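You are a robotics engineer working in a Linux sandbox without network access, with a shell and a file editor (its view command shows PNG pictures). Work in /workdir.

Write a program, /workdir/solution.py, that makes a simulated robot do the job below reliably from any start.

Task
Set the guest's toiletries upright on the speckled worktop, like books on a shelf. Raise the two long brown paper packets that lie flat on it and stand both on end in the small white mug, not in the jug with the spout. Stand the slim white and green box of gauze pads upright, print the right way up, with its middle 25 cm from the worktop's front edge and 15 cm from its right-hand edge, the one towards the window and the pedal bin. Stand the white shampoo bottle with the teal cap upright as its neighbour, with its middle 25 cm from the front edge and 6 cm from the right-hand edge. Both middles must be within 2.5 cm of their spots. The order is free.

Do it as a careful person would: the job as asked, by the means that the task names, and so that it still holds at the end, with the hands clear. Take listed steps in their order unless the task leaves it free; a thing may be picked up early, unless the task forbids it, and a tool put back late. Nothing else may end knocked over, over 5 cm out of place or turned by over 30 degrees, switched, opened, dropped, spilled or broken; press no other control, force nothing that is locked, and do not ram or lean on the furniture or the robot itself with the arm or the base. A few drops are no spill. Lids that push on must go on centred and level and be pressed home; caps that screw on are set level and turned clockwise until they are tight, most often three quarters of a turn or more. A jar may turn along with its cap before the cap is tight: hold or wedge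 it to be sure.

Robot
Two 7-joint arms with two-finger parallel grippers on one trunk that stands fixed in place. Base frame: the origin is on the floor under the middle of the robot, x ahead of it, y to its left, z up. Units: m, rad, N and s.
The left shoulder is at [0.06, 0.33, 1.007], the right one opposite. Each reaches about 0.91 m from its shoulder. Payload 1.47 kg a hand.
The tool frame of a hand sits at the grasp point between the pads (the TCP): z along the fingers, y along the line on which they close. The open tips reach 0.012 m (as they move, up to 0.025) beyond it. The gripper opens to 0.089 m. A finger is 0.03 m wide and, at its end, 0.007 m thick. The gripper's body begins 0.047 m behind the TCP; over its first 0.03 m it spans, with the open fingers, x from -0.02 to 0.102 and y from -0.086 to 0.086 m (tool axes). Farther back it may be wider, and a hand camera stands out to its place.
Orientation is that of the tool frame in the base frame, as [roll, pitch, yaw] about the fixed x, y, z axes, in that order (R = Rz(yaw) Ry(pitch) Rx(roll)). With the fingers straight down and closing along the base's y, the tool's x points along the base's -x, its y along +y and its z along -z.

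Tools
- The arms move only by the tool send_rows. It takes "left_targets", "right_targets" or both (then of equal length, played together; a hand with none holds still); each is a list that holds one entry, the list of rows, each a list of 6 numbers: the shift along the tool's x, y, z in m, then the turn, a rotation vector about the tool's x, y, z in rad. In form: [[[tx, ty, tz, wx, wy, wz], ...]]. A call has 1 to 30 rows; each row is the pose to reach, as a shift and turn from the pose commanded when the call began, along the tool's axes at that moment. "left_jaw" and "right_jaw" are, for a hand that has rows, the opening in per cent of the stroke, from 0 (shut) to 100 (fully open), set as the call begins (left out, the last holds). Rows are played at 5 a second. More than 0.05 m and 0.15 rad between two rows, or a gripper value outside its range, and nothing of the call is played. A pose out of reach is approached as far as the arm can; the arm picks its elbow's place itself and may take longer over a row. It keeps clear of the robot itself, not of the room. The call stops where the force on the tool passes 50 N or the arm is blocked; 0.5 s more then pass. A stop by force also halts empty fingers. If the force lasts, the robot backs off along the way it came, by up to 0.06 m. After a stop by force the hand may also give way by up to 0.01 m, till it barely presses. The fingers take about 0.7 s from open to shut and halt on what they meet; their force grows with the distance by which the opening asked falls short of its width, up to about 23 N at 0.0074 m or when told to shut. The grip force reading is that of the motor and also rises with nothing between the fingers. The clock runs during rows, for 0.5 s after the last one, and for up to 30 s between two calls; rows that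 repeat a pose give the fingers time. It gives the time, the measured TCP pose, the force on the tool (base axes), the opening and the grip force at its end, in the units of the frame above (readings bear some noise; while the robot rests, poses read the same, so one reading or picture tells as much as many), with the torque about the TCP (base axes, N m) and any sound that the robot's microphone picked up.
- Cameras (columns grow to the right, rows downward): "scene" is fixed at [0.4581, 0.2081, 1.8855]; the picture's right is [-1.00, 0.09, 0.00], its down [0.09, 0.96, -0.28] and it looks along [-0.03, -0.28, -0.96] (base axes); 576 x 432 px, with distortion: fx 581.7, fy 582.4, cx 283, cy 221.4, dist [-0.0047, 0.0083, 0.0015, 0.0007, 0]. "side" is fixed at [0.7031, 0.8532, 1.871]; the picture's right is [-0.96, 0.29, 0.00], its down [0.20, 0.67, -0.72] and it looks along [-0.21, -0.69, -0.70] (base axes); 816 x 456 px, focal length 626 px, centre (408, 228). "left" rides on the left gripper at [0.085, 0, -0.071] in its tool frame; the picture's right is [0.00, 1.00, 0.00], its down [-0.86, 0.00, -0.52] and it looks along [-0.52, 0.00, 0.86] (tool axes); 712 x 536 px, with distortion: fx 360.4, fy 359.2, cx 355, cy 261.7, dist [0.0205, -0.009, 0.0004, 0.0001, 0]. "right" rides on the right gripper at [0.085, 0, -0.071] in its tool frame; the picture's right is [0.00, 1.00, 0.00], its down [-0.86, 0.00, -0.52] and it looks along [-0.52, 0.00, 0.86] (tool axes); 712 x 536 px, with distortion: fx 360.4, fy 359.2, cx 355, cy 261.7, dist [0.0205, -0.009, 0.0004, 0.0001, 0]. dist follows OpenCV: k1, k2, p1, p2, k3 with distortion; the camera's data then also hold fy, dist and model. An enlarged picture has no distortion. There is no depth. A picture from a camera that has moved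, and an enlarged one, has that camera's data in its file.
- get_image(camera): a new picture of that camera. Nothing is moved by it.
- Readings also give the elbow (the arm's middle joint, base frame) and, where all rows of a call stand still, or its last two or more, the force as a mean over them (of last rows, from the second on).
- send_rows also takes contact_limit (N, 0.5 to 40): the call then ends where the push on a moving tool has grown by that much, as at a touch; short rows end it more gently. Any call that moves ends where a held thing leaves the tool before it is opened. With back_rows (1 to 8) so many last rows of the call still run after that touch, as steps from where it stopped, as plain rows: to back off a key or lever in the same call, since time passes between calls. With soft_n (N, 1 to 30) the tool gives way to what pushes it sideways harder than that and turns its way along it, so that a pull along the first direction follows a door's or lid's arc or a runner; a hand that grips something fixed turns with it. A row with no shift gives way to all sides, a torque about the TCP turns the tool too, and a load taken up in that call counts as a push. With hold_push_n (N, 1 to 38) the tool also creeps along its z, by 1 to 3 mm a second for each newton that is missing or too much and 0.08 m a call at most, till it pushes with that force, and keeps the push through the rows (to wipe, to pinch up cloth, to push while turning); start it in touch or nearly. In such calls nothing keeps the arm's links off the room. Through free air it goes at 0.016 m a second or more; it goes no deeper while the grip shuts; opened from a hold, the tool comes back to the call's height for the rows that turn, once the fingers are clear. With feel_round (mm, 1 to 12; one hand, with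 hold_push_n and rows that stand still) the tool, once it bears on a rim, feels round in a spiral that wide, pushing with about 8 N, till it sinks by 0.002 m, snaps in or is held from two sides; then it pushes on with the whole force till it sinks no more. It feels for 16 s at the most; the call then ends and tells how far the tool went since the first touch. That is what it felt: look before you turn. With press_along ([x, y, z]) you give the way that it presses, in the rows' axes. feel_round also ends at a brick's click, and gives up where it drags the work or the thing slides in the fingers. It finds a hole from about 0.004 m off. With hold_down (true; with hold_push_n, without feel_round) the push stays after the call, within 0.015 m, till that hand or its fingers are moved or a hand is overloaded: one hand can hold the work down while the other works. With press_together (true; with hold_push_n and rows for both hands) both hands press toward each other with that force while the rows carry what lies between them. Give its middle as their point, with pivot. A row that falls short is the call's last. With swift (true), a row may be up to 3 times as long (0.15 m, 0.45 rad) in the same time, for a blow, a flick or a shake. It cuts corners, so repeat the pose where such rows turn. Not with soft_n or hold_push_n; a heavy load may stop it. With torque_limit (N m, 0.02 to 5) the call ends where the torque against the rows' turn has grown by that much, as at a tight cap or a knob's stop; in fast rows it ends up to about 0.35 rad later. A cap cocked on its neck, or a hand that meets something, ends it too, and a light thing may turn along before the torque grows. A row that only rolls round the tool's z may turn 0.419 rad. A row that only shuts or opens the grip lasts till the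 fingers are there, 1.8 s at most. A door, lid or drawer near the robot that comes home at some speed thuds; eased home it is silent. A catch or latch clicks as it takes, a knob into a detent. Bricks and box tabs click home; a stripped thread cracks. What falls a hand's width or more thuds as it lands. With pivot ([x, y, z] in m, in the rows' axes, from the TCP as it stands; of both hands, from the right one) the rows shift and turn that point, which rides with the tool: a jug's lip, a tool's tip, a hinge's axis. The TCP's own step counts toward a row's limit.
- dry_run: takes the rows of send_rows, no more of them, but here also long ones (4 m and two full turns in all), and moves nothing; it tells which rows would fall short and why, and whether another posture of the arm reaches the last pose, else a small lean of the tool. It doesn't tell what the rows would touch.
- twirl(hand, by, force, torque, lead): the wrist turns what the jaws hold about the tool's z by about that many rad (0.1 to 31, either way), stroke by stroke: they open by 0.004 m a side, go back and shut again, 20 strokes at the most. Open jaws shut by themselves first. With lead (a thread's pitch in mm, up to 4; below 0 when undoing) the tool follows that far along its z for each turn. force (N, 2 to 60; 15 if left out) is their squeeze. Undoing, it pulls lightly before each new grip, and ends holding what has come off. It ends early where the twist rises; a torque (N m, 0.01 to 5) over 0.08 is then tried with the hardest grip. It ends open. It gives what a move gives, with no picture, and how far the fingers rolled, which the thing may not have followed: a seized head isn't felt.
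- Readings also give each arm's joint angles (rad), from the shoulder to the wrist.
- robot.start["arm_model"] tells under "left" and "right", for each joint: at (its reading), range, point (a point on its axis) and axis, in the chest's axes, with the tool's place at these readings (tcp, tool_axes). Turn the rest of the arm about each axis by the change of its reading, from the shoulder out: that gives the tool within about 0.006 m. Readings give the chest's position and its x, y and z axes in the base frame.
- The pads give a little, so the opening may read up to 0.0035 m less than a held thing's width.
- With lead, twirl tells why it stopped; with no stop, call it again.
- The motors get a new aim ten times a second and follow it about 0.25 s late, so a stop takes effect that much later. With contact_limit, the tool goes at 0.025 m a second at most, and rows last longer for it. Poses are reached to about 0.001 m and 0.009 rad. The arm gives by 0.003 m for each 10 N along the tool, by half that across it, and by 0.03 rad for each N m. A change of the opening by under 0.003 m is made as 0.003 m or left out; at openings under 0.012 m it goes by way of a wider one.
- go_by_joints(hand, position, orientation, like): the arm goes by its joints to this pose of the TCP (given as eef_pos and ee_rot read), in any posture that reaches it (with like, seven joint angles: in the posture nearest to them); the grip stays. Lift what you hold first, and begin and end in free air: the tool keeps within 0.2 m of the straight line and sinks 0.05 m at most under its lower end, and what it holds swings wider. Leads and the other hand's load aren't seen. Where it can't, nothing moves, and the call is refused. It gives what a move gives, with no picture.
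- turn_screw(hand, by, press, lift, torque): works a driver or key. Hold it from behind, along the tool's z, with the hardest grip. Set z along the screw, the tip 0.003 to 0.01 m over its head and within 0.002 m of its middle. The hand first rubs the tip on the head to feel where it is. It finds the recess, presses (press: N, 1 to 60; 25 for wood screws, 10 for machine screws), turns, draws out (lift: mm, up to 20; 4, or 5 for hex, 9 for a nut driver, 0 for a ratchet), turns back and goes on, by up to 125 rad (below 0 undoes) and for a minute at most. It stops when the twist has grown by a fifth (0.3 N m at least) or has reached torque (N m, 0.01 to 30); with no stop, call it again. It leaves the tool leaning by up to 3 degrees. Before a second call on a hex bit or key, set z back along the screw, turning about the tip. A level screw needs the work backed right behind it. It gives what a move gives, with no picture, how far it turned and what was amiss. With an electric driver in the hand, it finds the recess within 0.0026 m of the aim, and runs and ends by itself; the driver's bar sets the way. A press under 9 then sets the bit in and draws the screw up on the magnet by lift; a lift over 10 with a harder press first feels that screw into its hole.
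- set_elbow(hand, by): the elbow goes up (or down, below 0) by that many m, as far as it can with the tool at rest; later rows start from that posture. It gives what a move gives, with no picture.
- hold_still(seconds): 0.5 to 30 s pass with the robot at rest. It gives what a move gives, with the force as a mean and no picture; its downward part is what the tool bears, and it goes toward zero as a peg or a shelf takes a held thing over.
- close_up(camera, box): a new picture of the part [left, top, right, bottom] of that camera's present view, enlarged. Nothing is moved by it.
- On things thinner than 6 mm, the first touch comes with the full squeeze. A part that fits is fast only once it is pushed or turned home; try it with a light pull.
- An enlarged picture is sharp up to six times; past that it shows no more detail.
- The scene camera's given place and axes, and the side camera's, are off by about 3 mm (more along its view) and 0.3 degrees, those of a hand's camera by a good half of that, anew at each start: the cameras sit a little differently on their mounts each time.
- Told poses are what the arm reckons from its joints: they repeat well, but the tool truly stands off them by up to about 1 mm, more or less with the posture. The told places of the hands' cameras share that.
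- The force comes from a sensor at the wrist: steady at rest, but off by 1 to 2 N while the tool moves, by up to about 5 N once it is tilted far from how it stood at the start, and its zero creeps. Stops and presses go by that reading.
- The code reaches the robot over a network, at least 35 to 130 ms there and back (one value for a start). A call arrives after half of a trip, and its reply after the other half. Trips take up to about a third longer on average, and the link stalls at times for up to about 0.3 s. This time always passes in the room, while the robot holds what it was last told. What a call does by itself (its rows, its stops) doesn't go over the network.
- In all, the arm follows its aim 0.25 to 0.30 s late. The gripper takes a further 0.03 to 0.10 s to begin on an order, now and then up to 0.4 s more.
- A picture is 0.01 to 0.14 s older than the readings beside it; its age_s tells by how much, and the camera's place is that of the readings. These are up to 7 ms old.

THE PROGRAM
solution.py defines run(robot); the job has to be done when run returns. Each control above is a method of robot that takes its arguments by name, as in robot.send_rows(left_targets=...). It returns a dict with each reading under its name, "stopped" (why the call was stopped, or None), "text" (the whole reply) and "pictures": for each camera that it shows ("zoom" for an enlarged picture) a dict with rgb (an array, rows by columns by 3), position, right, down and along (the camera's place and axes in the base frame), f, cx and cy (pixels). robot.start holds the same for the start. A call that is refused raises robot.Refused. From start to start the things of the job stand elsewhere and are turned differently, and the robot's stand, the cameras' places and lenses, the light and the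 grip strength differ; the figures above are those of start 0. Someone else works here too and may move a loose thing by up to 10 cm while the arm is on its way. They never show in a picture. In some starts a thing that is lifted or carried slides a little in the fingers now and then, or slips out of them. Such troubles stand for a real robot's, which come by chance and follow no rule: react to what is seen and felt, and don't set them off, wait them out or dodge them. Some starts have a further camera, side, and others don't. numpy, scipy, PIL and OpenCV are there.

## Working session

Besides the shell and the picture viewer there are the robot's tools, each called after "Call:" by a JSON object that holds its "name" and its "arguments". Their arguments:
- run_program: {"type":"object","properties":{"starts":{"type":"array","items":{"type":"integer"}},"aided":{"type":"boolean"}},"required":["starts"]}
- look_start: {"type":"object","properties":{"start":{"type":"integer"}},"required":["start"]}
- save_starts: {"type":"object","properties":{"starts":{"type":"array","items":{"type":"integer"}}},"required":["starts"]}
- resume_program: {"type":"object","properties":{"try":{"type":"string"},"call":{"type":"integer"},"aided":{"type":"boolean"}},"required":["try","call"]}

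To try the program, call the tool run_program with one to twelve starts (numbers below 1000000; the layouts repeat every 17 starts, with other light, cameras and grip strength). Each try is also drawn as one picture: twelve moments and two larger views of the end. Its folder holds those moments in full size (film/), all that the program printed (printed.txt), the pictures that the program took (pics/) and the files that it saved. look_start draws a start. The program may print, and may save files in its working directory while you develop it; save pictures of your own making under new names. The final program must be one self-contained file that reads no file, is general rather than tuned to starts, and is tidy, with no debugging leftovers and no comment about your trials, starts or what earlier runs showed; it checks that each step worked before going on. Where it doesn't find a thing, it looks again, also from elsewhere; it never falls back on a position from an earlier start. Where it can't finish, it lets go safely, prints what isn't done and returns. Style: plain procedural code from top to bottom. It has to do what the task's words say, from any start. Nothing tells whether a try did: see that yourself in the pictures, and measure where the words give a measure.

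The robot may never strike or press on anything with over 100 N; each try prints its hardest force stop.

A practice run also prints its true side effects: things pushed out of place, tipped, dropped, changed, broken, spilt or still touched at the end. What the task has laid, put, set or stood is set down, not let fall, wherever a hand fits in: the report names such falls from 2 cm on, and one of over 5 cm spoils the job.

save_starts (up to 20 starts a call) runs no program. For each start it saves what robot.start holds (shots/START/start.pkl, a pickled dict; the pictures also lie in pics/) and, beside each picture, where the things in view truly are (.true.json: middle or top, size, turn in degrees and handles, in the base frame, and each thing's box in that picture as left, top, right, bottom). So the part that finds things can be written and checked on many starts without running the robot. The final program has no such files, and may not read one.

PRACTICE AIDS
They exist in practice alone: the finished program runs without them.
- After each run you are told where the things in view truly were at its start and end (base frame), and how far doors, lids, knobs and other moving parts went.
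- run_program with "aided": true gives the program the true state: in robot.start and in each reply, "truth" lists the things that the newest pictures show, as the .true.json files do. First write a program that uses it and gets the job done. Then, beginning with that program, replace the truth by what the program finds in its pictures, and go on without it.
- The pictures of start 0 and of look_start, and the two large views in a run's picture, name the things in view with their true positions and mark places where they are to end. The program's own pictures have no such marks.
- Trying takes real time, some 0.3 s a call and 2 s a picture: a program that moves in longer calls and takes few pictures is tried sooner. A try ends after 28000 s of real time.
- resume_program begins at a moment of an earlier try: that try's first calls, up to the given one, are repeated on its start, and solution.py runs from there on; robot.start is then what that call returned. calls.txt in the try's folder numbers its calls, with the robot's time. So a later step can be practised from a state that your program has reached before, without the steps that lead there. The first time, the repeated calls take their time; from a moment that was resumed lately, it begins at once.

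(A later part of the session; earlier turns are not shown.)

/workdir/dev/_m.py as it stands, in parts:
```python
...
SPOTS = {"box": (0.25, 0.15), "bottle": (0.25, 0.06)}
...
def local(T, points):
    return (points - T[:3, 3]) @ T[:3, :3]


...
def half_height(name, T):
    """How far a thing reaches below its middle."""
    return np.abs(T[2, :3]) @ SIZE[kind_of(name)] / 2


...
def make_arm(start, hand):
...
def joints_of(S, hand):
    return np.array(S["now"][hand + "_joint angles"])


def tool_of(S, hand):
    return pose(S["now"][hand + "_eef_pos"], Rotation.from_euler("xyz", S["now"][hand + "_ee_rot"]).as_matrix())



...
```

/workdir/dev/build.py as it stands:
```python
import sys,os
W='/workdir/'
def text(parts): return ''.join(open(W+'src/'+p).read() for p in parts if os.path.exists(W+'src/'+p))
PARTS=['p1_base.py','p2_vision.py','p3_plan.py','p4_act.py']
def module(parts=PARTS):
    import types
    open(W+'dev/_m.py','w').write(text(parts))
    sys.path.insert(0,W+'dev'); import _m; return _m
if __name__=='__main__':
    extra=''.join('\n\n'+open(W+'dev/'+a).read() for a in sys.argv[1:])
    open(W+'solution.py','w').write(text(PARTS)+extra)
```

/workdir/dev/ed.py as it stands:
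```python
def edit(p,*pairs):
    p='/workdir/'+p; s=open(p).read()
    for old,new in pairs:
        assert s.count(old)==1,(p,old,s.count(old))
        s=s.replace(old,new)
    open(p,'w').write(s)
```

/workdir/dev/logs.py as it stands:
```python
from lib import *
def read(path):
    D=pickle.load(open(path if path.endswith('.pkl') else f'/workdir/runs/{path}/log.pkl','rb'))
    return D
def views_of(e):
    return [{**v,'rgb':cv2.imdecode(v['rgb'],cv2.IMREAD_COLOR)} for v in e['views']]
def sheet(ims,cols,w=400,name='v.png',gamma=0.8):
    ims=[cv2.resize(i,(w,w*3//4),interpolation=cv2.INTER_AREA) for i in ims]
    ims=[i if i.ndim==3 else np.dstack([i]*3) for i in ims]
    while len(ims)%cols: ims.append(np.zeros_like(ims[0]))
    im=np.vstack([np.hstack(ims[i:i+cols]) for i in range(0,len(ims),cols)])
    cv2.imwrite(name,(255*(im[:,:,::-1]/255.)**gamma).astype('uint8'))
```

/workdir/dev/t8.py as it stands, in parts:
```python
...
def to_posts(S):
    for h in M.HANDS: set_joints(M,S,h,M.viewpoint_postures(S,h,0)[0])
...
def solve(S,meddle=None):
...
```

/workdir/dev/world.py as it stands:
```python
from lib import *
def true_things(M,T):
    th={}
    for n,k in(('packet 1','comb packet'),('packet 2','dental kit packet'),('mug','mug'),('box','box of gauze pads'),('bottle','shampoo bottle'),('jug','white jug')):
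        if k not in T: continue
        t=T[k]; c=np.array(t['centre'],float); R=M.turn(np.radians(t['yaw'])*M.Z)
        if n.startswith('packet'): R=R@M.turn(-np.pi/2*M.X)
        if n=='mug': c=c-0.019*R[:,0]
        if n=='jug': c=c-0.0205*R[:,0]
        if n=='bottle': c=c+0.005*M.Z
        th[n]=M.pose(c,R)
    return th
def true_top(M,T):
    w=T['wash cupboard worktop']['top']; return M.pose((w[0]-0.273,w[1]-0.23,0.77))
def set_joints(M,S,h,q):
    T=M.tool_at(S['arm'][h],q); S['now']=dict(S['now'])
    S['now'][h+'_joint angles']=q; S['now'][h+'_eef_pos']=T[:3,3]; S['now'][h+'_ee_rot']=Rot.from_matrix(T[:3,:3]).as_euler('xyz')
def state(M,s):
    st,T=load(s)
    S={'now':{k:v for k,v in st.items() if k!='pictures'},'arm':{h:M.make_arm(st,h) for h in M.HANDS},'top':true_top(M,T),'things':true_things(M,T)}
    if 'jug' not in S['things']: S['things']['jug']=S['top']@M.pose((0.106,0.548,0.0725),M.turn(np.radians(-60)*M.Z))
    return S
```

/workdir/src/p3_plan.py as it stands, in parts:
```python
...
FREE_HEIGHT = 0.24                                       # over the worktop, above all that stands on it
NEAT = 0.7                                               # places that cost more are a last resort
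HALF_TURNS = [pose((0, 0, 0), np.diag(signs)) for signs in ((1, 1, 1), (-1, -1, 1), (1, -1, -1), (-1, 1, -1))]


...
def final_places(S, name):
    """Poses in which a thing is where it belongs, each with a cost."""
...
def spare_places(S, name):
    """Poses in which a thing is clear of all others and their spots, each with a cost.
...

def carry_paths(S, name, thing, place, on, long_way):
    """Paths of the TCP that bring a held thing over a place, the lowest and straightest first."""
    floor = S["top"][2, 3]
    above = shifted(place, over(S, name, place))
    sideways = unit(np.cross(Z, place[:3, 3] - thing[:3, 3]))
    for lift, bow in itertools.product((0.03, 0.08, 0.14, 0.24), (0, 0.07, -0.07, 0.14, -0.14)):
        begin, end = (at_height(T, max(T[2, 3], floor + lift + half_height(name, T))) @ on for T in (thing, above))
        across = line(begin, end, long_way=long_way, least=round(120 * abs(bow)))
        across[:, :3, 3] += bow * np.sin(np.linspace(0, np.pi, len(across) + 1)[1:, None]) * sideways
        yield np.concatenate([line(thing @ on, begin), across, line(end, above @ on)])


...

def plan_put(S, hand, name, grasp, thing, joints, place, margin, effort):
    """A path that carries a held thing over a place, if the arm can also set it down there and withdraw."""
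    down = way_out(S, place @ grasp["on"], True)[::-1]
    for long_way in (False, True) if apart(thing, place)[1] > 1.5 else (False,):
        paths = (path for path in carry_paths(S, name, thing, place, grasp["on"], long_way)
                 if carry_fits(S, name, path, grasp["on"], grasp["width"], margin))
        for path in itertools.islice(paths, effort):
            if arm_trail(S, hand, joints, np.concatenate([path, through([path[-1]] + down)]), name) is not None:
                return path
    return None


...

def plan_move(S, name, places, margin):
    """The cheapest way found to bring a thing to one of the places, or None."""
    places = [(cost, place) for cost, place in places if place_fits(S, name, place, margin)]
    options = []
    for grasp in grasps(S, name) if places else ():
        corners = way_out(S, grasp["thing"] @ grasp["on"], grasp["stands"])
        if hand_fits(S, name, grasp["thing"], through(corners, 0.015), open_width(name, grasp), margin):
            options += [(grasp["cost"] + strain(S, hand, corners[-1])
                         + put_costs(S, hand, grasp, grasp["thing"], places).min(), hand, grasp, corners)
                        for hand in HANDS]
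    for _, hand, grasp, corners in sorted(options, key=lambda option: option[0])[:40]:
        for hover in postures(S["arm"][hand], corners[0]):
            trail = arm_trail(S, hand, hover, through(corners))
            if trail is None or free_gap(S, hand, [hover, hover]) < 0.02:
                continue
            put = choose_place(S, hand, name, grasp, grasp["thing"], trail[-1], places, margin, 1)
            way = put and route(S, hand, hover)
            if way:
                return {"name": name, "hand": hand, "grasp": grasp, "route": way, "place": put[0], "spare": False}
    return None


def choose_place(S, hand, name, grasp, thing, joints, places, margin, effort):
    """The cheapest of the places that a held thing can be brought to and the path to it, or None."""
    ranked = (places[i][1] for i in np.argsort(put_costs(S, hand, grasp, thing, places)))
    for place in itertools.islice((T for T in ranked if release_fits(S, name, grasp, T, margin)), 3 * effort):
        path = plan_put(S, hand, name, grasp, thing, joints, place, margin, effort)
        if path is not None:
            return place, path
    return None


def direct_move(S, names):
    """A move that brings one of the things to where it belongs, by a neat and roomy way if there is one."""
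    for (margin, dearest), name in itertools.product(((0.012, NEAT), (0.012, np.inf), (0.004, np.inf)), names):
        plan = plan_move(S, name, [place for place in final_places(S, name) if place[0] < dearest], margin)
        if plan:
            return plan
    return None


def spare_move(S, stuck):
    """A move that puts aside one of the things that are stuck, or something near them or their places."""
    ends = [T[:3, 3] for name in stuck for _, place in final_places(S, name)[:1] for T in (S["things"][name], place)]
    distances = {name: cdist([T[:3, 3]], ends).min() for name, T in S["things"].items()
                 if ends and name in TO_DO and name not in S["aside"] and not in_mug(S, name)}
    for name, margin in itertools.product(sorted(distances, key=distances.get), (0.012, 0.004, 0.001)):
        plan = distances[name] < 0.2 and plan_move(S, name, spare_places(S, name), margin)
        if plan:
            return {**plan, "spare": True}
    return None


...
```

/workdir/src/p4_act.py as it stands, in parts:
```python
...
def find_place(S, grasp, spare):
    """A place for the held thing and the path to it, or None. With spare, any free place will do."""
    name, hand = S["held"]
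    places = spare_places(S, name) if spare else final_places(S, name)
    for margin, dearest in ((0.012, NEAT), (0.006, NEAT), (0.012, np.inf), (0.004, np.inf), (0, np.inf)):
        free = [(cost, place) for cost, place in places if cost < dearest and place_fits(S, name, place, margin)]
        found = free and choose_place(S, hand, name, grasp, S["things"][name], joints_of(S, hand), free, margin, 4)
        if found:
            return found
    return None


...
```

View /tmp/a.png

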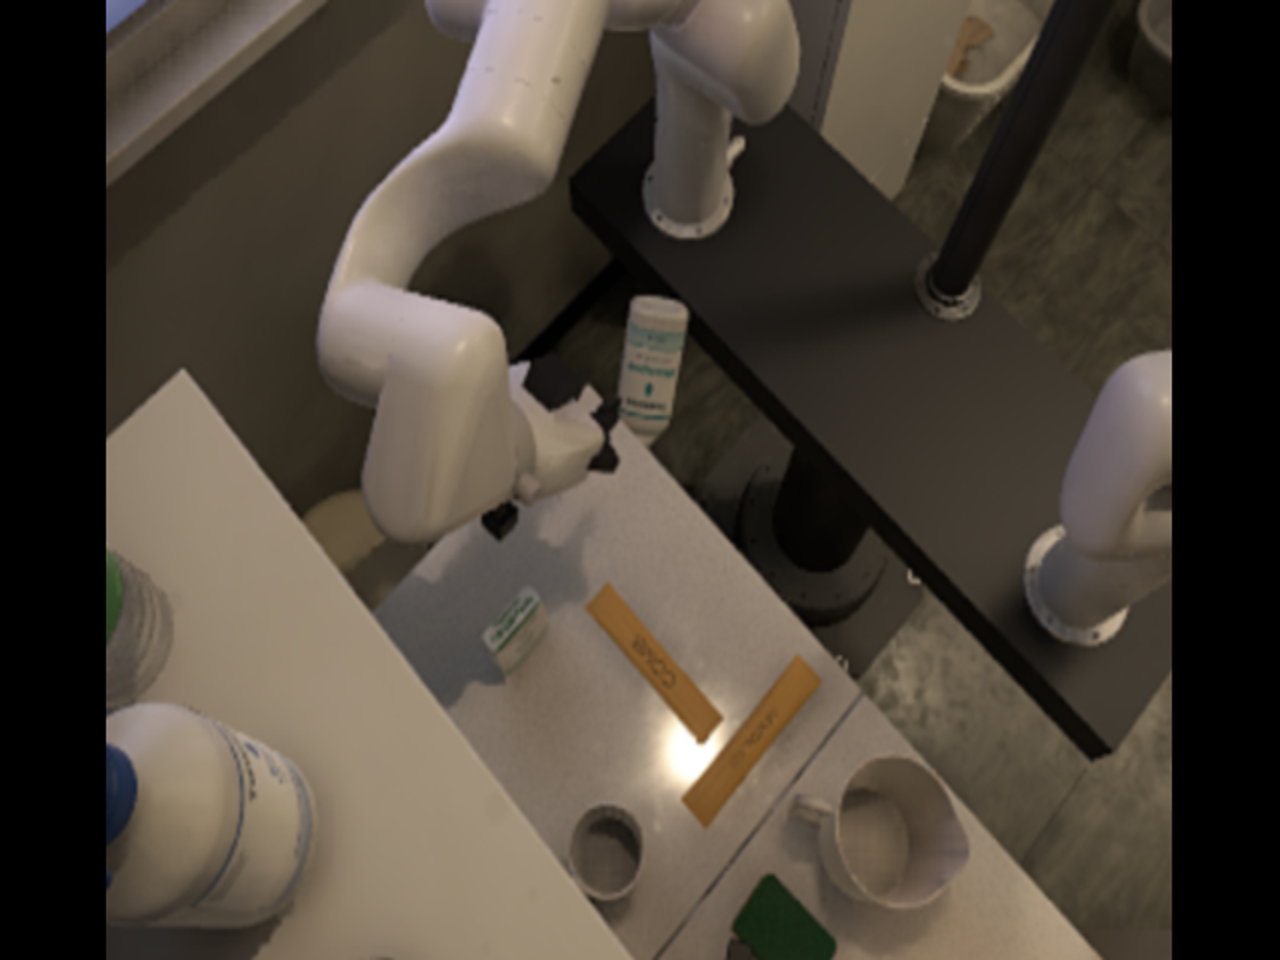

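Call:
{"name": "run_program", "arguments": {"starts": [126], "aided": true}}

```text
start 126: the program ran to its end; ended at 406 s after 238 calls; force stops 0; side effects: none; picture: runs/025_start126/film.png
truly, at the start (base frame, m): dental kit packet middle [0.46, 0.16, 0.776], turned -90.0 degrees; mug middle [0.668, 0.121, 0.817], turned 1.0 degrees; comb packet middle [0.488, 0.029, 0.774], turned -180.0 degrees; shampoo bottle middle [0.357, -0.183, 0.867], turned -90.0 degrees; wash cupboard worktop top [0.609, -0.012, 0.77], turned -90.0 degrees; box of gauze pads middle [0.417, -0.119, 0.822], turned 0.0 degrees; shampoo bottle flip lid middle [0.357, -0.183, 0.97], turned to -0.0 degrees (shut 0.0, open 150.0); white jug middle [0.45, 0.292, 0.843], turned -60.0 degrees; kettle lid middle [0.711, 0.329, 0.985], turned to -0.0 degrees (shut 0.0, open 82.0)
truly, at the end (base frame, m): dental kit packet middle [0.624, 0.108, 0.874], turned 119.0 degrees; mug middle [0.668, 0.121, 0.817], turned 0.0 degrees; comb packet middle [0.678, 0.13, 0.872], turned 104.0 degrees; shampoo bottle middle [0.585, -0.192, 0.867], turned 178.0 degrees; wash cupboard worktop top [0.609, -0.012, 0.77], turned -90.0 degrees; box of gauze pads middle [0.585, -0.09, 0.822], turned -180.0 degrees; shampoo bottle flip lid middle [0.585, -0.191, 0.97], turned to -0.0 degrees (shut 0.0, open 150.0); white jug middle [0.45, 0.292, 0.843], turned -60.0 degrees; kettle lid middle [0.711, 0.329, 0.985], turned to -0.0 degrees (shut 0.0, open 82.0)
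truly, parts that move: shampoo bottle flip lid turns from 0 (shut) to 150 (open) degrees: -0 at the start, -0 to -0 on the way, -0 at the end; kettle lid turns from 0 (shut) to 82 (open) degrees: -0 at the start, -0 to -0 on the way, -0 at the end; kettle switch turns from 0 (shut) to 14 (open) degrees: 0 at the start, 0 to 0 on the way, 0 at the end; shower gel bottle flip lid turns from 0 (shut) to 150 (open) degrees: -0 at the start, -0 to -0 on the way, -0 at the end; wash cupboard drawer slides from 0 (shut) to 415 (open) mm: 0 at the start, 0 to 0 on the way, 0 at the end; top drawer unit drawer slides from 0 (shut) to 415 (open) mm: 0 at the start, 0 to 0 on the way, 0 at the end; second drawer unit drawer slides from 0 (shut) to 415 (open) mm: 0 at the start, 0 to 0 on the way, 0 at the end
Both packets stand in the mug, box and bottle on their spots.
['box', 'bottle(lost)', 'packet 1', 'packet 2', 'box', 'bottle', 'none'] cpu 83 looks 42 leans [2, 4]
```

```bash
cd /workdir/runs/025_start126; cat notes.txt | cut -c1-220 | head -70; sed -n 58,70p calls.txt
```

```text
   S4 0 call 11 
PLAN call 11 box:right az-179/20->-0/20 spare=False 0s
   w 1 call 16 
   w 2 call 19 
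   w 3 call 23 
 take True 0.0256 16.1 call 24
   w 4 call 27 H:box err0 (0.59,51)
   w 5 call 31 H:box MOVED33 err1 (0.61,54)
   w 6 call 34 H:box err2 (0.59,55)
  stop 36 send_rows stopped in row 10 (right hand): the force on the tool changed by as much as | [[0.5978, -0.0911, 0.8809]]
 set_down True dz -0.0004 F [-0.2, 0.2, 1.2] open 0.0256 call 36
   w 7 call 38 H:box err2 (0.61,55)
 stands_well True bottom -0.0010 off [0.001 0.012]
   S4 8 call 52 
PLAN call 52 bottle:right az96/-45->0/-45 spare=False 0s
   w 9 call 56 
   w 10 call 59 
   w 11 call 63 
 take True 0.0444 27.6 call 64
   w 12 call 67 H:bottle err2 (0.65,57)
  stop 69 send_rows stopped in row 13 (right hand): the held thing left the tool; the commanded | [[0.5193, -0.1344, 1.0419]]
 not held bottle 0.0324
   S4 13 call 84 bottle err8 lean90 (0.63,78)
PLAN call 84 packet 1:left az-90/25->15/-63 spare=False 0s
   w 14 call 89 bottle err8
   w 15 call 92 bottle err8
   w 16 call 96 bottle err8
 take True 0.038 18.1 call 97
   w 17 call 100 bottle err8 | H:packet 1 err6 (0.74,57) | packet 2 (0.60,20)
   w 18 call 104 bottle err8 | H:packet 1 err2 (0.75,58)
  stop 106 send_rows stopped in row 28 (left hand): the force on the tool changed by as much as  | [[0.6547, 0.1244, 0.9101]]
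 set_down True dz -0.0017 F [-0.4, -0.1, 0.4] open 0.038 call 106
   w 19 call 108 bottle err8 | H:packet 1 err2 (0.65,36) | mug (0.45,58)
 stands_well True bottom 0.0048 off [0.003 0.005]
   S4 20 call 123 bottle err8 lean90 (0.62,90) | packet 1 lean2in (0.84,141)
PLAN call 123 packet 2:right az-0/45->29/-47 spare=False 0s
   w 21 call 129 bottle err8 (0.51,24)
   w 22 call 132 bottle err8 (0.49,24)
   w 23 call 136 bottle err8 (0.50,24)
 take True 0.038 15.7 call 137
   w 24 call 140 bottle err8 (0.48,24) | H:packet 2 err1 (0.78,53)
   w 25 call 144 bottle err8 | H:packet 2 err3 (0.74,60)
  stop 146 send_rows stopped in row 27 (right hand): the force on the tool changed by as much as | [[0.6021, 0.0955, 0.9245]]
 set_down True dz 0.0021 F [0.2, -0.7, 2.4] open 0.038 call 146
   w 26 call 148 bottle err8 | H:packet 2 err6 (0.71,33)
 stands_well True bottom 0.0055 off [0.004 0.081]
   S4 27 call 164 bottle err7 lean90 (0.62,81) | packet 1 lean2in (0.69,92) | packet 2 lean4in (0.68,55)
PLAN call 164 box:right az27/20->-0/20 spare=False 0s
   w 28 call 169 bottle err7 (0.57,54)
   w 29 call 172 bottle err8 (0.57,39)
   w 30 call 176 bottle err8
 take True 0.0256 15.2 call 177
   w 31 call 180 H:box err1 (0.61,50) | bottle err8
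   w 32 call 183 H:box err2 (0.61,50) | bottle err8
  stop 185 send_rows stopped in row 11 (right hand): the force on the tool changed by as much as | [[0.5862, -0.0902, 0.8557]]
 set_down True dz -0.0000 F [-0.7, -0.1, 1.5] open 0.0256 call 185
   w 33 call 187 H:box err1 (0.59,50) | bottle err8
 stands_well True bottom -0.0006 off [0.001 0.014]
   S4 34 call 201 bottle err8 lean90 (0.59,81) | packet 1 lean2in (0.70,89) | packet 2 lean3in (0.70,53)
PLAN call 201 bottle:right az110/35->90/-55 spare=False 0s
   w 35 call 205 bottle err9 (0.61,48)
   w 36 call 208 bottle err9 (0.51,24)
   w 37 call 212 bottle err9
 take True 0.0752 27.4 call 213
   w 38 call 216 H:bottle err8 (0.13,0)
   w 39 call 220 H:bottle err5 (0.66,57)
  stop 222 send_rows stopped in row 11 (right hand): the force on the tool changed by as much as | [[0.5851, -0.187, 0.867]]
 set_down True dz -0.0019 F [0.4, -0.4, -0.8] open 0.0748 call 222
   w 40 call 224 H:bottle err2 (0.67,57)
 stands_well True bottom -0.0005 off [0.001 0.014]
58 95.1 s close_up
59 95.2 s close_up
60 96.6 s send_rows
61 101.0 s send_rows
62 101.0 s close_up
63 101.2 s close_up
64 103.5 s send_rows
65 104.9 s send_rows
66 105.0 s close_up
67 105.1 s close_up
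68 112.1 s send_rows
69 115.2 s send_rows
70 117.0 s send_rows
```

View /workdir/runs/025_start126/film.png

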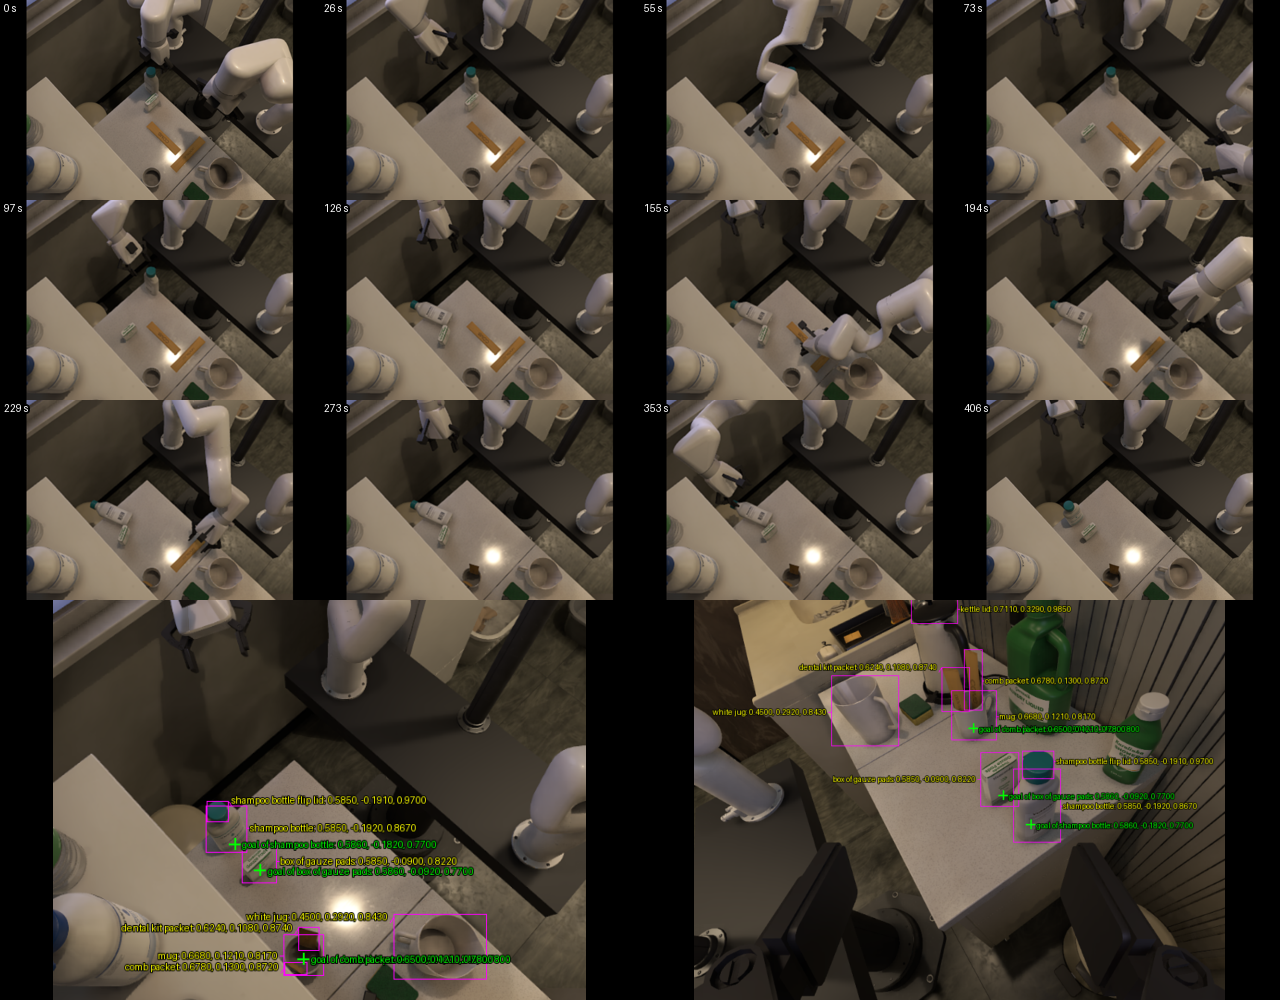

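```bash
cd /workdir/runs; grep -l "not held" */notes.txt | wc -l; ls */notes.txt | wc -l; grep -B4 "not held" */notes.txt | grep -i "stop\|not held" | cut -c1-230
```

```text
12
46
014_start53/notes.txt-  stop 149 send_rows stopped in row 1 (right hand): the held thing left the tool; the commanded  | [[0.3387, 0.1465, 0.8352]]
014_start53/notes.txt: not held packet 2 0.034
014_start53/notes.txt-  stop 183 send_rows stopped in row 5 (right hand): the held thing left the tool; the commanded  | [[0.3354, 0.1478, 0.9364]]
014_start53/notes.txt: not held packet 2 0.0336
015_start51/notes.txt-  stop 180 send_rows stopped in row 5 (right hand): the held thing left the tool; the commanded  | [[0.4967, -0.2241, 0.9005]]
015_start51/notes.txt: not held bottle 0.0644
015_start61/notes.txt-  stop 246 send_rows stopped in row 6 (right hand): the held thing left the tool; the commanded  | [[0.4256, -0.1152, 0.9683]]
015_start61/notes.txt: not held packet 2 0.0339
016_start71/notes.txt-  stop 103 send_rows stopped in row 6 (left hand): the held thing left the tool; the commanded p | [[0.4366, 0.2079, 0.9402]]
016_start71/notes.txt: not held packet 1 0.034
017_start103/notes.txt-  stop 109 send_rows stopped in row 6 (left hand): the held thing left the tool; the commanded p | [[0.4634, -0.1058, 0.9496]]
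017_start103/notes.txt: not held packet 2 0.034
023_start34/notes.txt: not held packet 2 0.0496
023_start36/notes.txt: not held packet 1 0.0497
023_start39/notes.txt: not held packet 1 0.0499
023_start42/notes.txt: not held packet 2 0.0496
023_start47/notes.txt: not held packet 2 0.0496
023_start50/notes.txt: not held packet 2 0.0497
025_start126/notes.txt-  stop 69 send_rows stopped in row 13 (right hand): the held thing left the tool; the commanded | [[0.5193, -0.1344, 1.0419]]
025_start126/notes.txt: not held bottle 0.0324
```

```bash
cd /workdir/dev; cat t8.py; ls ../shots | tr '\n' ' '
```

```text
import build; M=build.module()
from world import *
import time,sys,collections
np.set_printoptions(precision=2,suppress=True,linewidth=200)
def to_posts(S):
    for h in M.HANDS: set_joints(M,S,h,M.viewpoint_postures(S,h,0)[0])
def desc(S,p):
    g=p['grasp']; t=g['thing']@g['on']; e=p['place']@g['on']
    az=lambda T: np.degrees(np.arctan2(T[1,2],T[0,2])); tl=lambda T: np.degrees(np.arccos(-T[2,2]))*(1 if T[2,0]>=0 else -1)
    return f"{p['name']}:{p['hand'][0]} c{g['cost']:.1f} az{az(t):.0f}/{tl(t):.0f}->{az(e):.0f}/{tl(e):.0f}"
def solve(S,meddle=None):
    S['tries']=dict.fromkeys(M.TO_DO,0); S['aside']=[]; S['fell']=dict.fromkeys(M.TO_DO,False); out=[]
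    for k in range(13):
        if all(M.is_done(S,n) for n in('box','bottle')+M.PACKETS): return True,out
        t=time.time(); p=M.next_move(S)
        if not p: out.append('NONE %.0fs'%(time.time()-t)); return False,out
        if meddle and meddle(S,p,k): S['tries'][p['name']]+=1; out.append(p['name']+' MOVED:'); continue
        S['things'][p['name']]=p['place']; S['tries'][p['name']]+=1
        if p['spare']: S['aside'].append(p['name'])
        out.append(desc(S,p)+('' if M.is_done(S,p['name']) else ' PARK')+' %.0fs'%(time.time()-t))
    return False,out
if __name__=='__main__':
  for s in map(int,sys.argv[1:]):
    S=state(M,s)
    for i in (1,0):
        for h in M.HANDS:
            q=M.viewpoint_postures(S,h,i)[0]; r=M.route(S,h,q)
            if r is None or len(r)>1: print('route',h,i,r and len(r))
            set_joints(M,S,h,q)
    ok,out=solve(S); print(s,ok,' | '.join(out),flush=True)
0 1 10 11 12 13 14 15 16 17 18 19 2 3 4 5 6 7 8 9 
```

```bash
cd /workdir/dev; export OMP_NUM_THREADS=1 OPENBLAS_NUM_THREADS=1; cat world.py; cat > t9.py <<'EOF'
from t8 import *
last={}
_cp=M.choose_place
def cp(S,hand,name,grasp,*a):
    r=_cp(S,hand,name,grasp,*a)
    if r:
        th=r[1]@np.linalg.inv(grasp['on'])
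        last['lift']=max(T[2,3]-M.half_height(name,T) for T in th)-0.77
        last['edge']=M.local(S['top'],th[:,:3,3])[:,:2].min()
        last['len']=np.linalg.norm(np.diff(th[:,:2,3],axis=0),axis=1).sum()
    return r
M.choose_place=cp
import t8
_d=t8.desc
t8.desc=lambda S,p:_d(S,p)+' L%.0f/%.0f'%(100*last['lift'],100*last['len'])
if __name__=='__main__':
  for s in map(int,sys.argv[1:]):
    S=state(M,s); to_posts(S)
    ok,out=solve(S); print(s,ok,' | '.join(out),flush=True)
EOF
python t9.py 0 1 2 3 4 5 6 7 8 9 10 11 12 13 14 15 16
```

```text
from lib import *
def true_things(M,T):
    th={}
    for n,k in(('packet 1','comb packet'),('packet 2','dental kit packet'),('mug','mug'),('box','box of gauze pads'),('bottle','shampoo bottle'),('jug','white jug')):
        if k not in T: continue
        t=T[k]; c=np.array(t['centre'],float); R=M.turn(np.radians(t['yaw'])*M.Z)
        if n.startswith('packet'): R=R@M.turn(-np.pi/2*M.X)
        if n=='mug': c=c-0.019*R[:,0]
        if n=='jug': c=c-0.0205*R[:,0]
        if n=='bottle': c=c+0.005*M.Z
        th[n]=M.pose(c,R)
    return th
def true_top(M,T):
    w=T['wash cupboard worktop']['top']; return M.pose((w[0]-0.273,w[1]-0.23,0.77))
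def set_joints(M,S,h,q):
    T=M.tool_at(S['arm'][h],q); S['now']=dict(S['now'])
    S['now'][h+'_joint angles']=q; S['now'][h+'_eef_pos']=T[:3,3]; S['now'][h+'_ee_rot']=Rot.from_matrix(T[:3,:3]).as_euler('xyz')
def state(M,s):
    st,T=load(s)
    S={'now':{k:v for k,v in st.items() if k!='pictures'},'arm':{h:M.make_arm(st,h) for h in M.HANDS},'top':true_top(M,T),'things':true_things(M,T)}
    if 'jug' not in S['things']: S['things']['jug']=S['top']@M.pose((0.106,0.548,0.0725),M.turn(np.radians(-60)*M.Z))
    return S
0 True box:r c0.0 az0/0->0/0 L3/13 0s | bottle:r c0.1 az90/-45->-0/-45 L3/23 0s | packet 1:l c0.0 az-16/45->-15/-43 L24/26 0s | packet 2:r c0.0 az2/45->-0/-47 L24/19 0s
1 True bottle:r c0.1 az90/-45->-0/-45 L8/18 0s | packet 1:l c0.2 az9/45->-15/-43 L26/14 0s | box:r c0.1 az0/20->0/20 L3/16 0s | packet 2:r c0.1 az0/35->-15/-57 L24/24 0s
2 True box:r c0.1 az0/20->0/20 L8/14 0s | bottle:r c0.1 az90/-45->-0/-45 L3/12 0s | packet 1:l c0.0 az-2/45->15/-43 L24/24 0s | packet 2:r c0.3 az-7/25->15/-67 L25/20 0s
3 True box:r c0.1 az0/20->0/20 L8/21 0s | bottle:r c0.1 az90/-45->-0/-45 L3/22 0s | packet 1:l c0.1 az-87/35->15/-53 L24/17 0s | packet 2:r c0.1 az0/35->15/-57 L15/37 0s
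4 True bottle:r c0.1 az90/-45->-0/-45 L8/24 0s | packet 1:r c0.0 az57/45->15/-43 L24/26 0s | box:r c0.1 az0/20->0/20 L3/16 0s | packet 2:r c0.0 az0/45->15/-47 L15/37 0s
5 True box:r c0.1 az0/20->0/20 L3/15 0s | bottle:r c0.0 az90/60->-0/60 L3/12 0s | packet 1:r c0.0 az0/45->15/-43 L25/20 0s | packet 2:r c0.0 az-1/45->15/-47 L25/23 0s
6 True box:r c0.1 az0/20->0/20 L3/22 0s | bottle:r c0.0 az90/60->-0/60 L3/11 0s | packet 1:l c0.0 az41/45->-0/-43 L17/36 0s | packet 2:r c0.0 az0/45->15/-47 L25/26 0s
7 True box:r c0.1 az180/20->-0/20 L3/23 0s | bottle:r c0.1 az-90/-45->0/-45 L3/23 1s | packet 1:l c0.3 az-90/25->15/-63 L24/19 0s | packet 2:r c0.0 az0/45->15/-47 L25/22 0s
8 True box:r c0.1 az0/20->180/20 L8/20 1s | bottle:r c0.0 az90/60->-0/60 L3/9 0s | packet 1:l c0.0 az-8/45->-15/-43 L25/24 0s | packet 2:r c0.0 az0/45->-0/-47 L14/36 0s
9 True bottle:r c0.1 az90/-45->-0/-45 L3/13 1s | box:r c0.1 az0/20->0/20 L3/14 0s | packet 1:r c0.0 az16/45->15/-43 L24/27 0s | packet 2:r c0.3 az0/25->15/-67 L15/40 0s
10 True box:r c0.1 az0/20->0/20 L3/16 0s | packet 1:l c0.0 az-43/45->15/-43 L24/29 0s | bottle:r c0.1 az90/-45->-0/-45 L3/22 0s | packet 2:r c0.0 az0/45->15/-47 L25/23 0s
11 True box:r c0.3 az180/-20->-0/-20 L3/18 0s | bottle:r c0.1 az-90/-45->0/-45 L3/23 2s | packet 2:r c0.1 az0/35->15/-53 L25/13 0s | packet 1:r c0.8 az-5/45->15/-47 L26/18 0s
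12 True bottle:r c0.0 az90/60->-0/60 L3/10 0s | packet 1:l c0.4 az-77/35->-0/-53 L24/18 0s | box:r c0.1 az0/20->0/20 L3/19 0s | packet 2:r c0.0 az-1/45->15/-47 L25/25 0s
13 True box:r c0.3 az0/20->0/20 L3/21 0s | bottle:r c0.0 az90/60->-0/60 L3/11 0s | packet 1:l c0.0 az0/45->-15/-43 L25/21 0s | packet 2:r c0.0 az-2/45->-0/-47 L25/23 0s
14 True box:r c0.0 az0/0->0/0 L8/24 1s | bottle:r c0.1 az90/-45->-0/-45 L3/8 1s | packet 1:l c0.5 az18/45->-0/-43 L26/21 0s | packet 2:l c0.0 az23/45->-0/-47 L25/27 0s
15 True box:r c0.0 az0/0->0/0 L3/13 0s | bottle:r c0.1 az-90/-45->0/-45 L3/23 0s | packet 1:l c0.0 az-8/45->-15/-43 L25/27 0s | packet 2:r c0.1 az0/35->-0/-57 L24/23 1s
16 True box:r c0.1 az0/20->0/20 L8/22 0s | bottle:r c0.0 az90/60->-0/60 L3/10 0s | packet 1:l c0.0 az-3/45->-0/-43 L24/21 0s | packet 2:r c0.0 az0/45->15/-47 L25/21 0s
```

```bash
cd /workdir/dev; cat w18.py; cat ed.py
```

```text
from vis import *
r,i=sys.argv[1].split(':'); D=read(f'/workdir/runs/{r}/log.pkl'); e=D['log'][int(i)]
S={'now':e['now'],'arm':{h:M.make_arm(D['start'],h) for h in M.HANDS},'top':e['top'],'things':dict(e['after']),'held':e['held']}
n,h=e['held']; g={'on':np.linalg.inv(S['things'][n])@M.tool_of(S,h),'width':{'box':0.026,'bottle':0.044}[n]}
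thing=S['things'][n]
for margin in (0.012,0.006):
    places=[(c,p) for c,p in M.final_places(S,n) if c<M.NEAT and M.place_fits(S,n,p,margin)]
    print('margin',margin,len(places))
    if not places: continue
    for k in np.argsort(M.put_costs(S,h,g,thing,places)):
        c,p=places[k]; o='%.2f yaw %.0f rel %d'%(c,np.degrees(np.arctan2(p[1,0],p[0,0])),M.release_fits(S,n,g,p,margin))
        if M.release_fits(S,n,g,p,margin):
            for lw in (False,True):
                o+=' | '
                down=M.way_out(S,p@g['on'],True)[::-1]
                for path in M.carry_paths(S,n,thing,p,g['on'],lw):
                    if not M.carry_fits(S,n,path,g['on'],g['width'],margin): o+='.'; continue
                    full=np.concatenate([path,M.through([path[-1]]+down)])
                    o+='F' if M.follow(S['arm'][h],M.joints_of(S,h),full) is None else 'A' if M.arm_trail(S,h,M.joints_of(S,h),full,n) is None else '+'
        print(o)
print(M.find_place(S,g,False)[0], M.joints_of(S,h))
def edit(p,*pairs):
    p='/workdir/'+p; s=open(p).read()
    for old,new in pairs:
        assert s.count(old)==1,(p,old,s.count(old))
        s=s.replace(old,new)
    open(p,'w').write(s)
```

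```bash
cd /workdir/dev; export OMP_NUM_THREADS=1 OPENBLAS_NUM_THREADS=1; python w18.py 025_start126:12; cat > w19.py <<'EOF'
from vis import *
import glob
# bottle and box carries of all logged runs: highest lift of the plan found after the first look in the hand
for f in sorted(glob.glob('/workdir/runs/0[12][3-7]*/log.pkl')):
    D=read(f); arm={h:M.make_arm(D['start'],h) for h in M.HANDS}; prev=None; o=[]
    for i,e in enumerate(D['log']):
        if e['held'] and not prev and e['held'][0] in('bottle',) and 'after' in e:
            S={'now':e['now'],'arm':arm,'top':e['top'],'things':dict(e['after']),'held':e['held']}
            n,h=e['held']; g={'on':np.linalg.inv(S['things'][n])@M.tool_of(S,h),'width':e['now'][h+'_opening']}
            r=M.find_place(S,g,False)
            if r:
                th=r[1]@np.linalg.inv(g['on'])
                o.append('%s L%.0f yaw%.0f'%(n,100*(max(T[2,3]-M.half_height(n,T) for T in th)-0.77),np.degrees(np.arctan2(r[0][1,0],r[0][0,0]))))
            else: o.append('none')
        prev=e['held']
    print(f.split('/')[-2],int(f.split('/')[-2].split('start')[1])%17,o,flush=True)
EOF
python w19.py
```

```text
margin 0.012 14
0.00 yaw 0 rel 1 | F....F....FF...FF.F. | ...........+....F.F.
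0.52 yaw 0 rel 1 | F....F....FF...FF.F. | +....+....++...FF.F.
0.52 yaw 0 rel 1 | .................... | ....................
0.52 yaw 0 rel 1 | F....F....F....FF.F. | +....+....++...FF.F.
0.52 yaw 0 rel 1 | F....F....FF...FF.F. | .+....F....F.F..F.F.
0.52 yaw 0 rel 1 | .................... | ....................
0.52 yaw 0 rel 1 | F....F....F....FF.F. | ...........+....F.F.
0.00 yaw 180 rel 0
0.52 yaw 180 rel 0
0.52 yaw 180 rel 0
0.52 yaw 180 rel 0
0.52 yaw 180 rel 0
0.52 yaw 180 rel 0
0.52 yaw 180 rel 0
margin 0.006 14
0.00 yaw 0 rel 1 | F....F....FF.F.FF.F. | .+....+....+.F..F.F.
0.52 yaw 0 rel 1 | F....F....FF.F.FF.F. | ++...++...++.F.FF.F.
0.52 yaw 0 rel 1 | .................... | ....................
0.52 yaw 0 rel 1 | F....F....FF.F.FF.F. | +....+....++.F.FF.F.
0.52 yaw 0 rel 1 | F....F....FF.F.FF.F. | .+....F....F.F..F.F.
0.52 yaw 0 rel 1 | .................... | ....................
0.52 yaw 0 rel 1 | F....F....FF.F.FF.F. | ...........+.F..F.F.
0.00 yaw 180 rel 0
0.52 yaw 180 rel 0
0.52 yaw 180 rel 0
0.52 yaw 180 rel 0
0.52 yaw 180 rel 0
0.52 yaw 180 rel 0
0.52 yaw 180 rel 0
[[ 1.     0.     0.     0.585]
 [ 0.     1.     0.    -0.181]
 [ 0.     0.     1.     0.873]
 [ 0.     0.     0.     1.   ]] [-0.15  -0.382  0.099  2.646  0.878  1.218  0.925]
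014_start53 2 ['bottle L3 yaw-0']
014_start55 4 ['bottle L8 yaw-0']
014_start58 7 ['bottle L3 yaw180']
014_start59 8 ['bottle L8 yaw30']
014_start65 14 ['bottle L3 yaw0']
014_start66 15 ['bottle L3 yaw180']
015_start51 0 ['bottle L14 yaw0', 'bottle L14 yaw0']
015_start56 5 ['bottle L14 yaw-0', 'bottle L3 yaw-0']
015_start57 6 ['bottle L8 yaw0']
015_start61 10 ['bottle L8 yaw-180', 'bottle L3 yaw0']
015_start64 13 ['bottle L3 yaw0']
016_start69 1 ['bottle L3 yaw30']
016_start71 3 ['bottle L3 yaw-0']
016_start79 11 ['bottle L3 yaw-180']
016_start80 12 ['bottle L8 yaw30']
016_start84 16 ['bottle L8 yaw0']
016_start88 3 ['bottle L3 yaw0']
017_start101 16 ['bottle L3 yaw-0']
017_start103 1 ['bottle L3 yaw0']
017_start110 8 ['bottle L3 yaw0']
017_start114 12 ['bottle L3 yaw0']
017_start115 13 ['bottle L8 yaw30']
017_start116 14 ['bottle L3 yaw30']
023_start34 0 ['bottle L3 yaw180']
023_start36 2 ['bottle L4 yaw0']
023_start39 5 ['bottle L3 yaw0']
023_start42 8 ['bottle L8 yaw30']
023_start47 13 ['bottle L8 yaw0']
023_start50 16 ['bottle L8 yaw30']
025_start126 7 ['bottle L14 yaw0', 'bottle L8 yaw0']
```

```bash
cd /workdir/dev; export OMP_NUM_THREADS=1 OPENBLAS_NUM_THREADS=1; rm -rf ../src_bak_1130; cp -r ../src ../src_bak_1130; python - <<'EOF'
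from ed import edit
edit('src/p3_plan.py',
('''NEAT = 0.7                                               # places that cost more are a last resort
''','''NEAT = 0.7                                               # places that cost more are a last resort
LIFTS = (0.03, 0.05, 0.08, 0.14, 0.24)                   # how high over the worktop a thing may be carried
'''),
('''def carry_paths(S, name, thing, place, on, long_way):
    """Paths of the TCP that bring a held thing over a place, the lowest and straightest first."""
    floor = S["top"][2, 3]
''','''def carry_paths(S, name, thing, place, on, long_way, low):
    """Paths of the TCP that bring a held thing over a place, the lowest and straightest first.

    With low, the box and the bottle go round other things and not over them.
    """
    floor, lifts = S["top"][2, 3], LIFTS[:2] if low and name in SPOTS else LIFTS
'''),
('itertools.product((0.03, 0.08, 0.14, 0.24), (0, 0.07','itertools.product(lifts, (0, 0.07'),
('def plan_put(S, hand, name, grasp, thing, joints, place, margin, effort):','def plan_put(S, hand, name, grasp, thing, joints, place, margin, low, effort):'),
('grasp["on"], long_way)\n','grasp["on"], long_way, low)\n'),
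('def plan_move(S, name, places, margin):','def plan_move(S, name, places, margin, low):'),
('trail[-1], places, margin, 1)','trail[-1], places, margin, low, 1)'),
('def choose_place(S, hand, name, grasp, thing, joints, places, margin, effort):','def choose_place(S, hand, name, grasp, thing, joints, places, margin, low, effort):'),
('plan_put(S, hand, name, grasp, thing, joints, place, margin, effort)\n        if','plan_put(S, hand, name, grasp, thing, joints, place, margin, low, effort)\n        if'),
('''by a neat and roomy way if there is one."""
    for (margin, dearest), name in itertools.product(((0.012, NEAT), (0.012, np.inf), (0.004, np.inf)), names):
        plan = plan_move(S, name, [place for place in final_places(S, name) if place[0] < dearest], margin)
''','''by a neat, roomy and low way if there is one."""
    demands = ((0.012, NEAT, True), (0.012, NEAT, False), (0.012, np.inf, False), (0.004, np.inf, False))
    for (margin, dearest, low), name in itertools.product(demands, names):
        plan = plan_move(S, name, [place for place in final_places(S, name) if place[0] < dearest], margin, low)
'''),
('spare_places(S, name), margin)','spare_places(S, name), margin, False)'))
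edit('src/p4_act.py',
('''    places = spare_places(S, name) if spare else final_places(S, name)
    for margin, dearest in ((0.012, NEAT), (0.006, NEAT), (0.012, np.inf), (0.004, np.inf), (0, np.inf)):
''','''    places, thing = spare_places(S, name) if spare else final_places(S, name), S["things"][name]
    for margin, dearest, low in ((0.012, NEAT, True), (0.006, NEAT, True), (0.006, NEAT, False),
                                 (0.012, np.inf, False), (0.004, np.inf, False), (0, np.inf, False)):
'''),
('grasp, S["things"][name], joints_of(S, hand), free, margin, 4)','grasp, thing, joints_of(S, hand), free, margin, low, 4)'))
EOF
(python t9.py 0 1 2 3 4 5 6 7 8 9 10 11 12 13 14 15 16 > /tmp/o1.txt &) ; sleep 2; python w19.py; sleep 5; cat /tmp/o1.txt
```

```text
014_start53 2 ['bottle L3 yaw-0']
014_start55 4 ['bottle L5 yaw-0']
014_start58 7 ['bottle L3 yaw180']
014_start59 8 ['bottle L5 yaw0']
014_start65 14 ['bottle L3 yaw0']
014_start66 15 ['bottle L3 yaw180']
015_start51 0 ['bottle L14 yaw0', 'bottle L8 yaw0']
015_start56 5 ['bottle L14 yaw-0', 'bottle L3 yaw-0']
015_start57 6 ['bottle L5 yaw0']
015_start61 10 ['bottle L5 yaw-180', 'bottle L3 yaw0']
015_start64 13 ['bottle L3 yaw0']
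016_start69 1 ['bottle L5 yaw0']
016_start71 3 ['bottle L5 yaw-0']
016_start79 11 ['bottle L3 yaw-180']
016_start80 12 ['bottle L5 yaw0']
016_start84 16 ['bottle L5 yaw0']
016_start88 3 ['bottle L5 yaw0']
017_start101 16 ['bottle L3 yaw-0']
017_start103 1 ['bottle L3 yaw0']
017_start110 8 ['bottle L3 yaw0']
017_start114 12 ['bottle L5 yaw0']
017_start115 13 ['bottle L5 yaw0']
017_start116 14 ['bottle L3 yaw30']
023_start34 0 ['bottle L3 yaw180']
023_start36 2 ['bottle L4 yaw0']
023_start39 5 ['bottle L3 yaw0']
023_start42 8 ['bottle L5 yaw0']
023_start47 13 ['bottle L5 yaw0']
023_start50 16 ['bottle L5 yaw0']
025_start126 7 ['bottle L5 yaw0', 'bottle L5 yaw0']
0 True box:r c0.0 az0/0->0/0 L3/13 0s | bottle:r c0.1 az90/-45->-0/-45 L3/23 0s | packet 1:l c0.0 az-16/45->-15/-43 L24/26 0s | packet 2:r c0.0 az2/45->-0/-47 L24/19 0s
1 True bottle:r c0.1 az90/-45->-0/-45 L5/18 0s | packet 1:l c0.2 az9/45->-15/-43 L26/14 0s | box:r c0.1 az0/20->0/20 L3/16 0s | packet 2:r c0.1 az0/35->-15/-57 L24/24 0s
2 True box:r c0.1 az0/20->0/20 L5/14 0s | bottle:r c0.1 az90/-45->-0/-45 L3/12 0s | packet 1:l c0.0 az-2/45->15/-43 L24/24 0s | packet 2:r c0.3 az-7/25->15/-67 L25/20 0s
3 True box:r c0.1 az0/20->0/20 L5/21 0s | bottle:r c0.1 az90/-45->-0/-45 L3/22 0s | packet 1:l c0.1 az-87/35->15/-53 L24/17 0s | packet 2:r c0.1 az0/35->15/-57 L15/37 0s
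4 True bottle:r c0.1 az90/-45->-0/-45 L5/24 0s | packet 1:r c0.0 az57/45->15/-43 L24/26 0s | box:r c0.1 az0/20->0/20 L3/16 0s | packet 2:r c0.0 az0/45->15/-47 L15/37 0s
5 True box:r c0.1 az0/20->0/20 L3/15 0s | bottle:r c0.0 az90/60->-0/60 L3/12 0s | packet 1:r c0.0 az0/45->15/-43 L25/20 0s | packet 2:r c0.0 az-1/45->15/-47 L25/23 0s
6 True box:r c0.1 az0/20->0/20 L3/22 0s | bottle:r c0.0 az90/60->-0/60 L3/11 0s | packet 1:l c0.0 az41/45->-0/-43 L17/36 0s | packet 2:r c0.0 az0/45->15/-47 L25/26 0s
7 True box:r c0.1 az180/20->-0/20 L3/23 0s | bottle:r c0.1 az-90/-45->0/-45 L3/23 1s | packet 1:l c0.3 az-90/25->15/-63 L24/19 0s | packet 2:r c0.0 az0/45->15/-47 L25/22 0s
8 True box:r c0.1 az0/20->180/20 L5/20 1s | bottle:r c0.0 az90/60->-0/60 L3/9 0s | packet 1:l c0.0 az-8/45->-15/-43 L25/24 0s | packet 2:r c0.0 az0/45->-0/-47 L14/36 0s
9 True bottle:r c0.1 az90/-45->-0/-45 L3/13 1s | box:r c0.1 az0/20->0/20 L3/14 0s | packet 1:r c0.0 az16/45->15/-43 L24/27 0s | packet 2:r c0.3 az0/25->15/-67 L15/40 0s
10 True box:r c0.1 az0/20->0/20 L3/16 0s | packet 1:l c0.0 az-43/45->15/-43 L24/29 0s | bottle:r c0.1 az90/-45->-0/-45 L3/22 0s | packet 2:r c0.0 az0/45->15/-47 L25/23 0s
```

```bash
cd /workdir/dev; sleep 20; tail -6 /tmp/o1.txt; ls; python build.py hook.py; awk 'length>120' ../src/*.py | wc -l
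```

```text
11 True box:r c0.3 az180/-20->-0/-20 L3/18 0s | bottle:r c0.1 az-90/-45->0/-45 L3/23 2s | packet 2:r c0.1 az0/35->15/-53 L25/13 0s | packet 1:r c0.8 az-5/45->15/-47 L26/18 0s
12 True bottle:r c0.0 az90/60->-0/60 L3/10 0s | packet 1:l c0.4 az-77/35->-0/-53 L24/18 0s | box:r c0.1 az0/20->0/20 L3/19 0s | packet 2:r c0.0 az-1/45->15/-47 L25/25 0s
13 True box:r c0.3 az0/20->0/20 L3/21 0s | bottle:r c0.0 az90/60->-0/60 L3/11 0s | packet 1:l c0.0 az0/45->-15/-43 L25/21 0s | packet 2:r c0.0 az-2/45->-0/-47 L25/23 0s
14 True box:r c0.0 az0/0->0/0 L5/24 1s | bottle:r c0.1 az90/-45->-0/-45 L3/8 1s | packet 1:l c0.5 az18/45->-0/-43 L26/21 0s | packet 2:l c0.0 az23/45->-0/-47 L25/27 0s
15 True box:r c0.0 az0/0->0/0 L3/13 0s | bottle:r c0.1 az-90/-45->0/-45 L3/23 0s | packet 1:l c0.0 az-8/45->-15/-43 L25/27 0s | packet 2:r c0.1 az0/35->-0/-57 L24/23 1s
16 True box:r c0.1 az0/20->0/20 L5/22 0s | bottle:r c0.0 az90/60->-0/60 L3/10 0s | packet 1:l c0.0 az-3/45->-0/-43 L24/21 0s | packet 2:r c0.0 az0/45->15/-47 L25/21 0s
_m.py
a.txt
b.txt
base_explore.py
build.py
c1.py
drop.py
ed.py
fail_bottle10.pkl
fail_bottle4.pkl
fail_bottle5.pkl
fail_box1.pkl
fail_box11.pkl
fail_box16.pkl
fail_box5.pkl
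fail_move2.pkl
final_candidate_1.py
hook.py
lib.py
logs.py
m_left.png
m_right.png
m_scene.png
m_side.png
mont.py
o0.txt
o1.txt
oracle.py
r0.pkl
r1.pkl
summ.py
t1.py
t10.py
t11.py
t12.py
t13.py
t2.py
t3.py
t4.py
t5.py
t6.py
t7.py
t8.py
t9.py
topple.py
v.png
v1.py
v10.py
v11.py
v11b.py
v11c.py
v12.py
v2.py
v3.py
v4.py
v5.py
v6.py
v7.py
v7_0.pkl
v7_1.pkl
v8.py
v9.py
v_a.png
vis.py
w1.py
w10.py
w11.py
w11b.py
w12.py
w13.py
w14.py
w15.py
w16.py
w17.py
w18.py
w19.py
w2.py
w3.py
w4.py
w5.py
w6.py
w7.py
w8.py
w9.py
world.py
x1.py
x2.py
x3.py
x4.py
0
```

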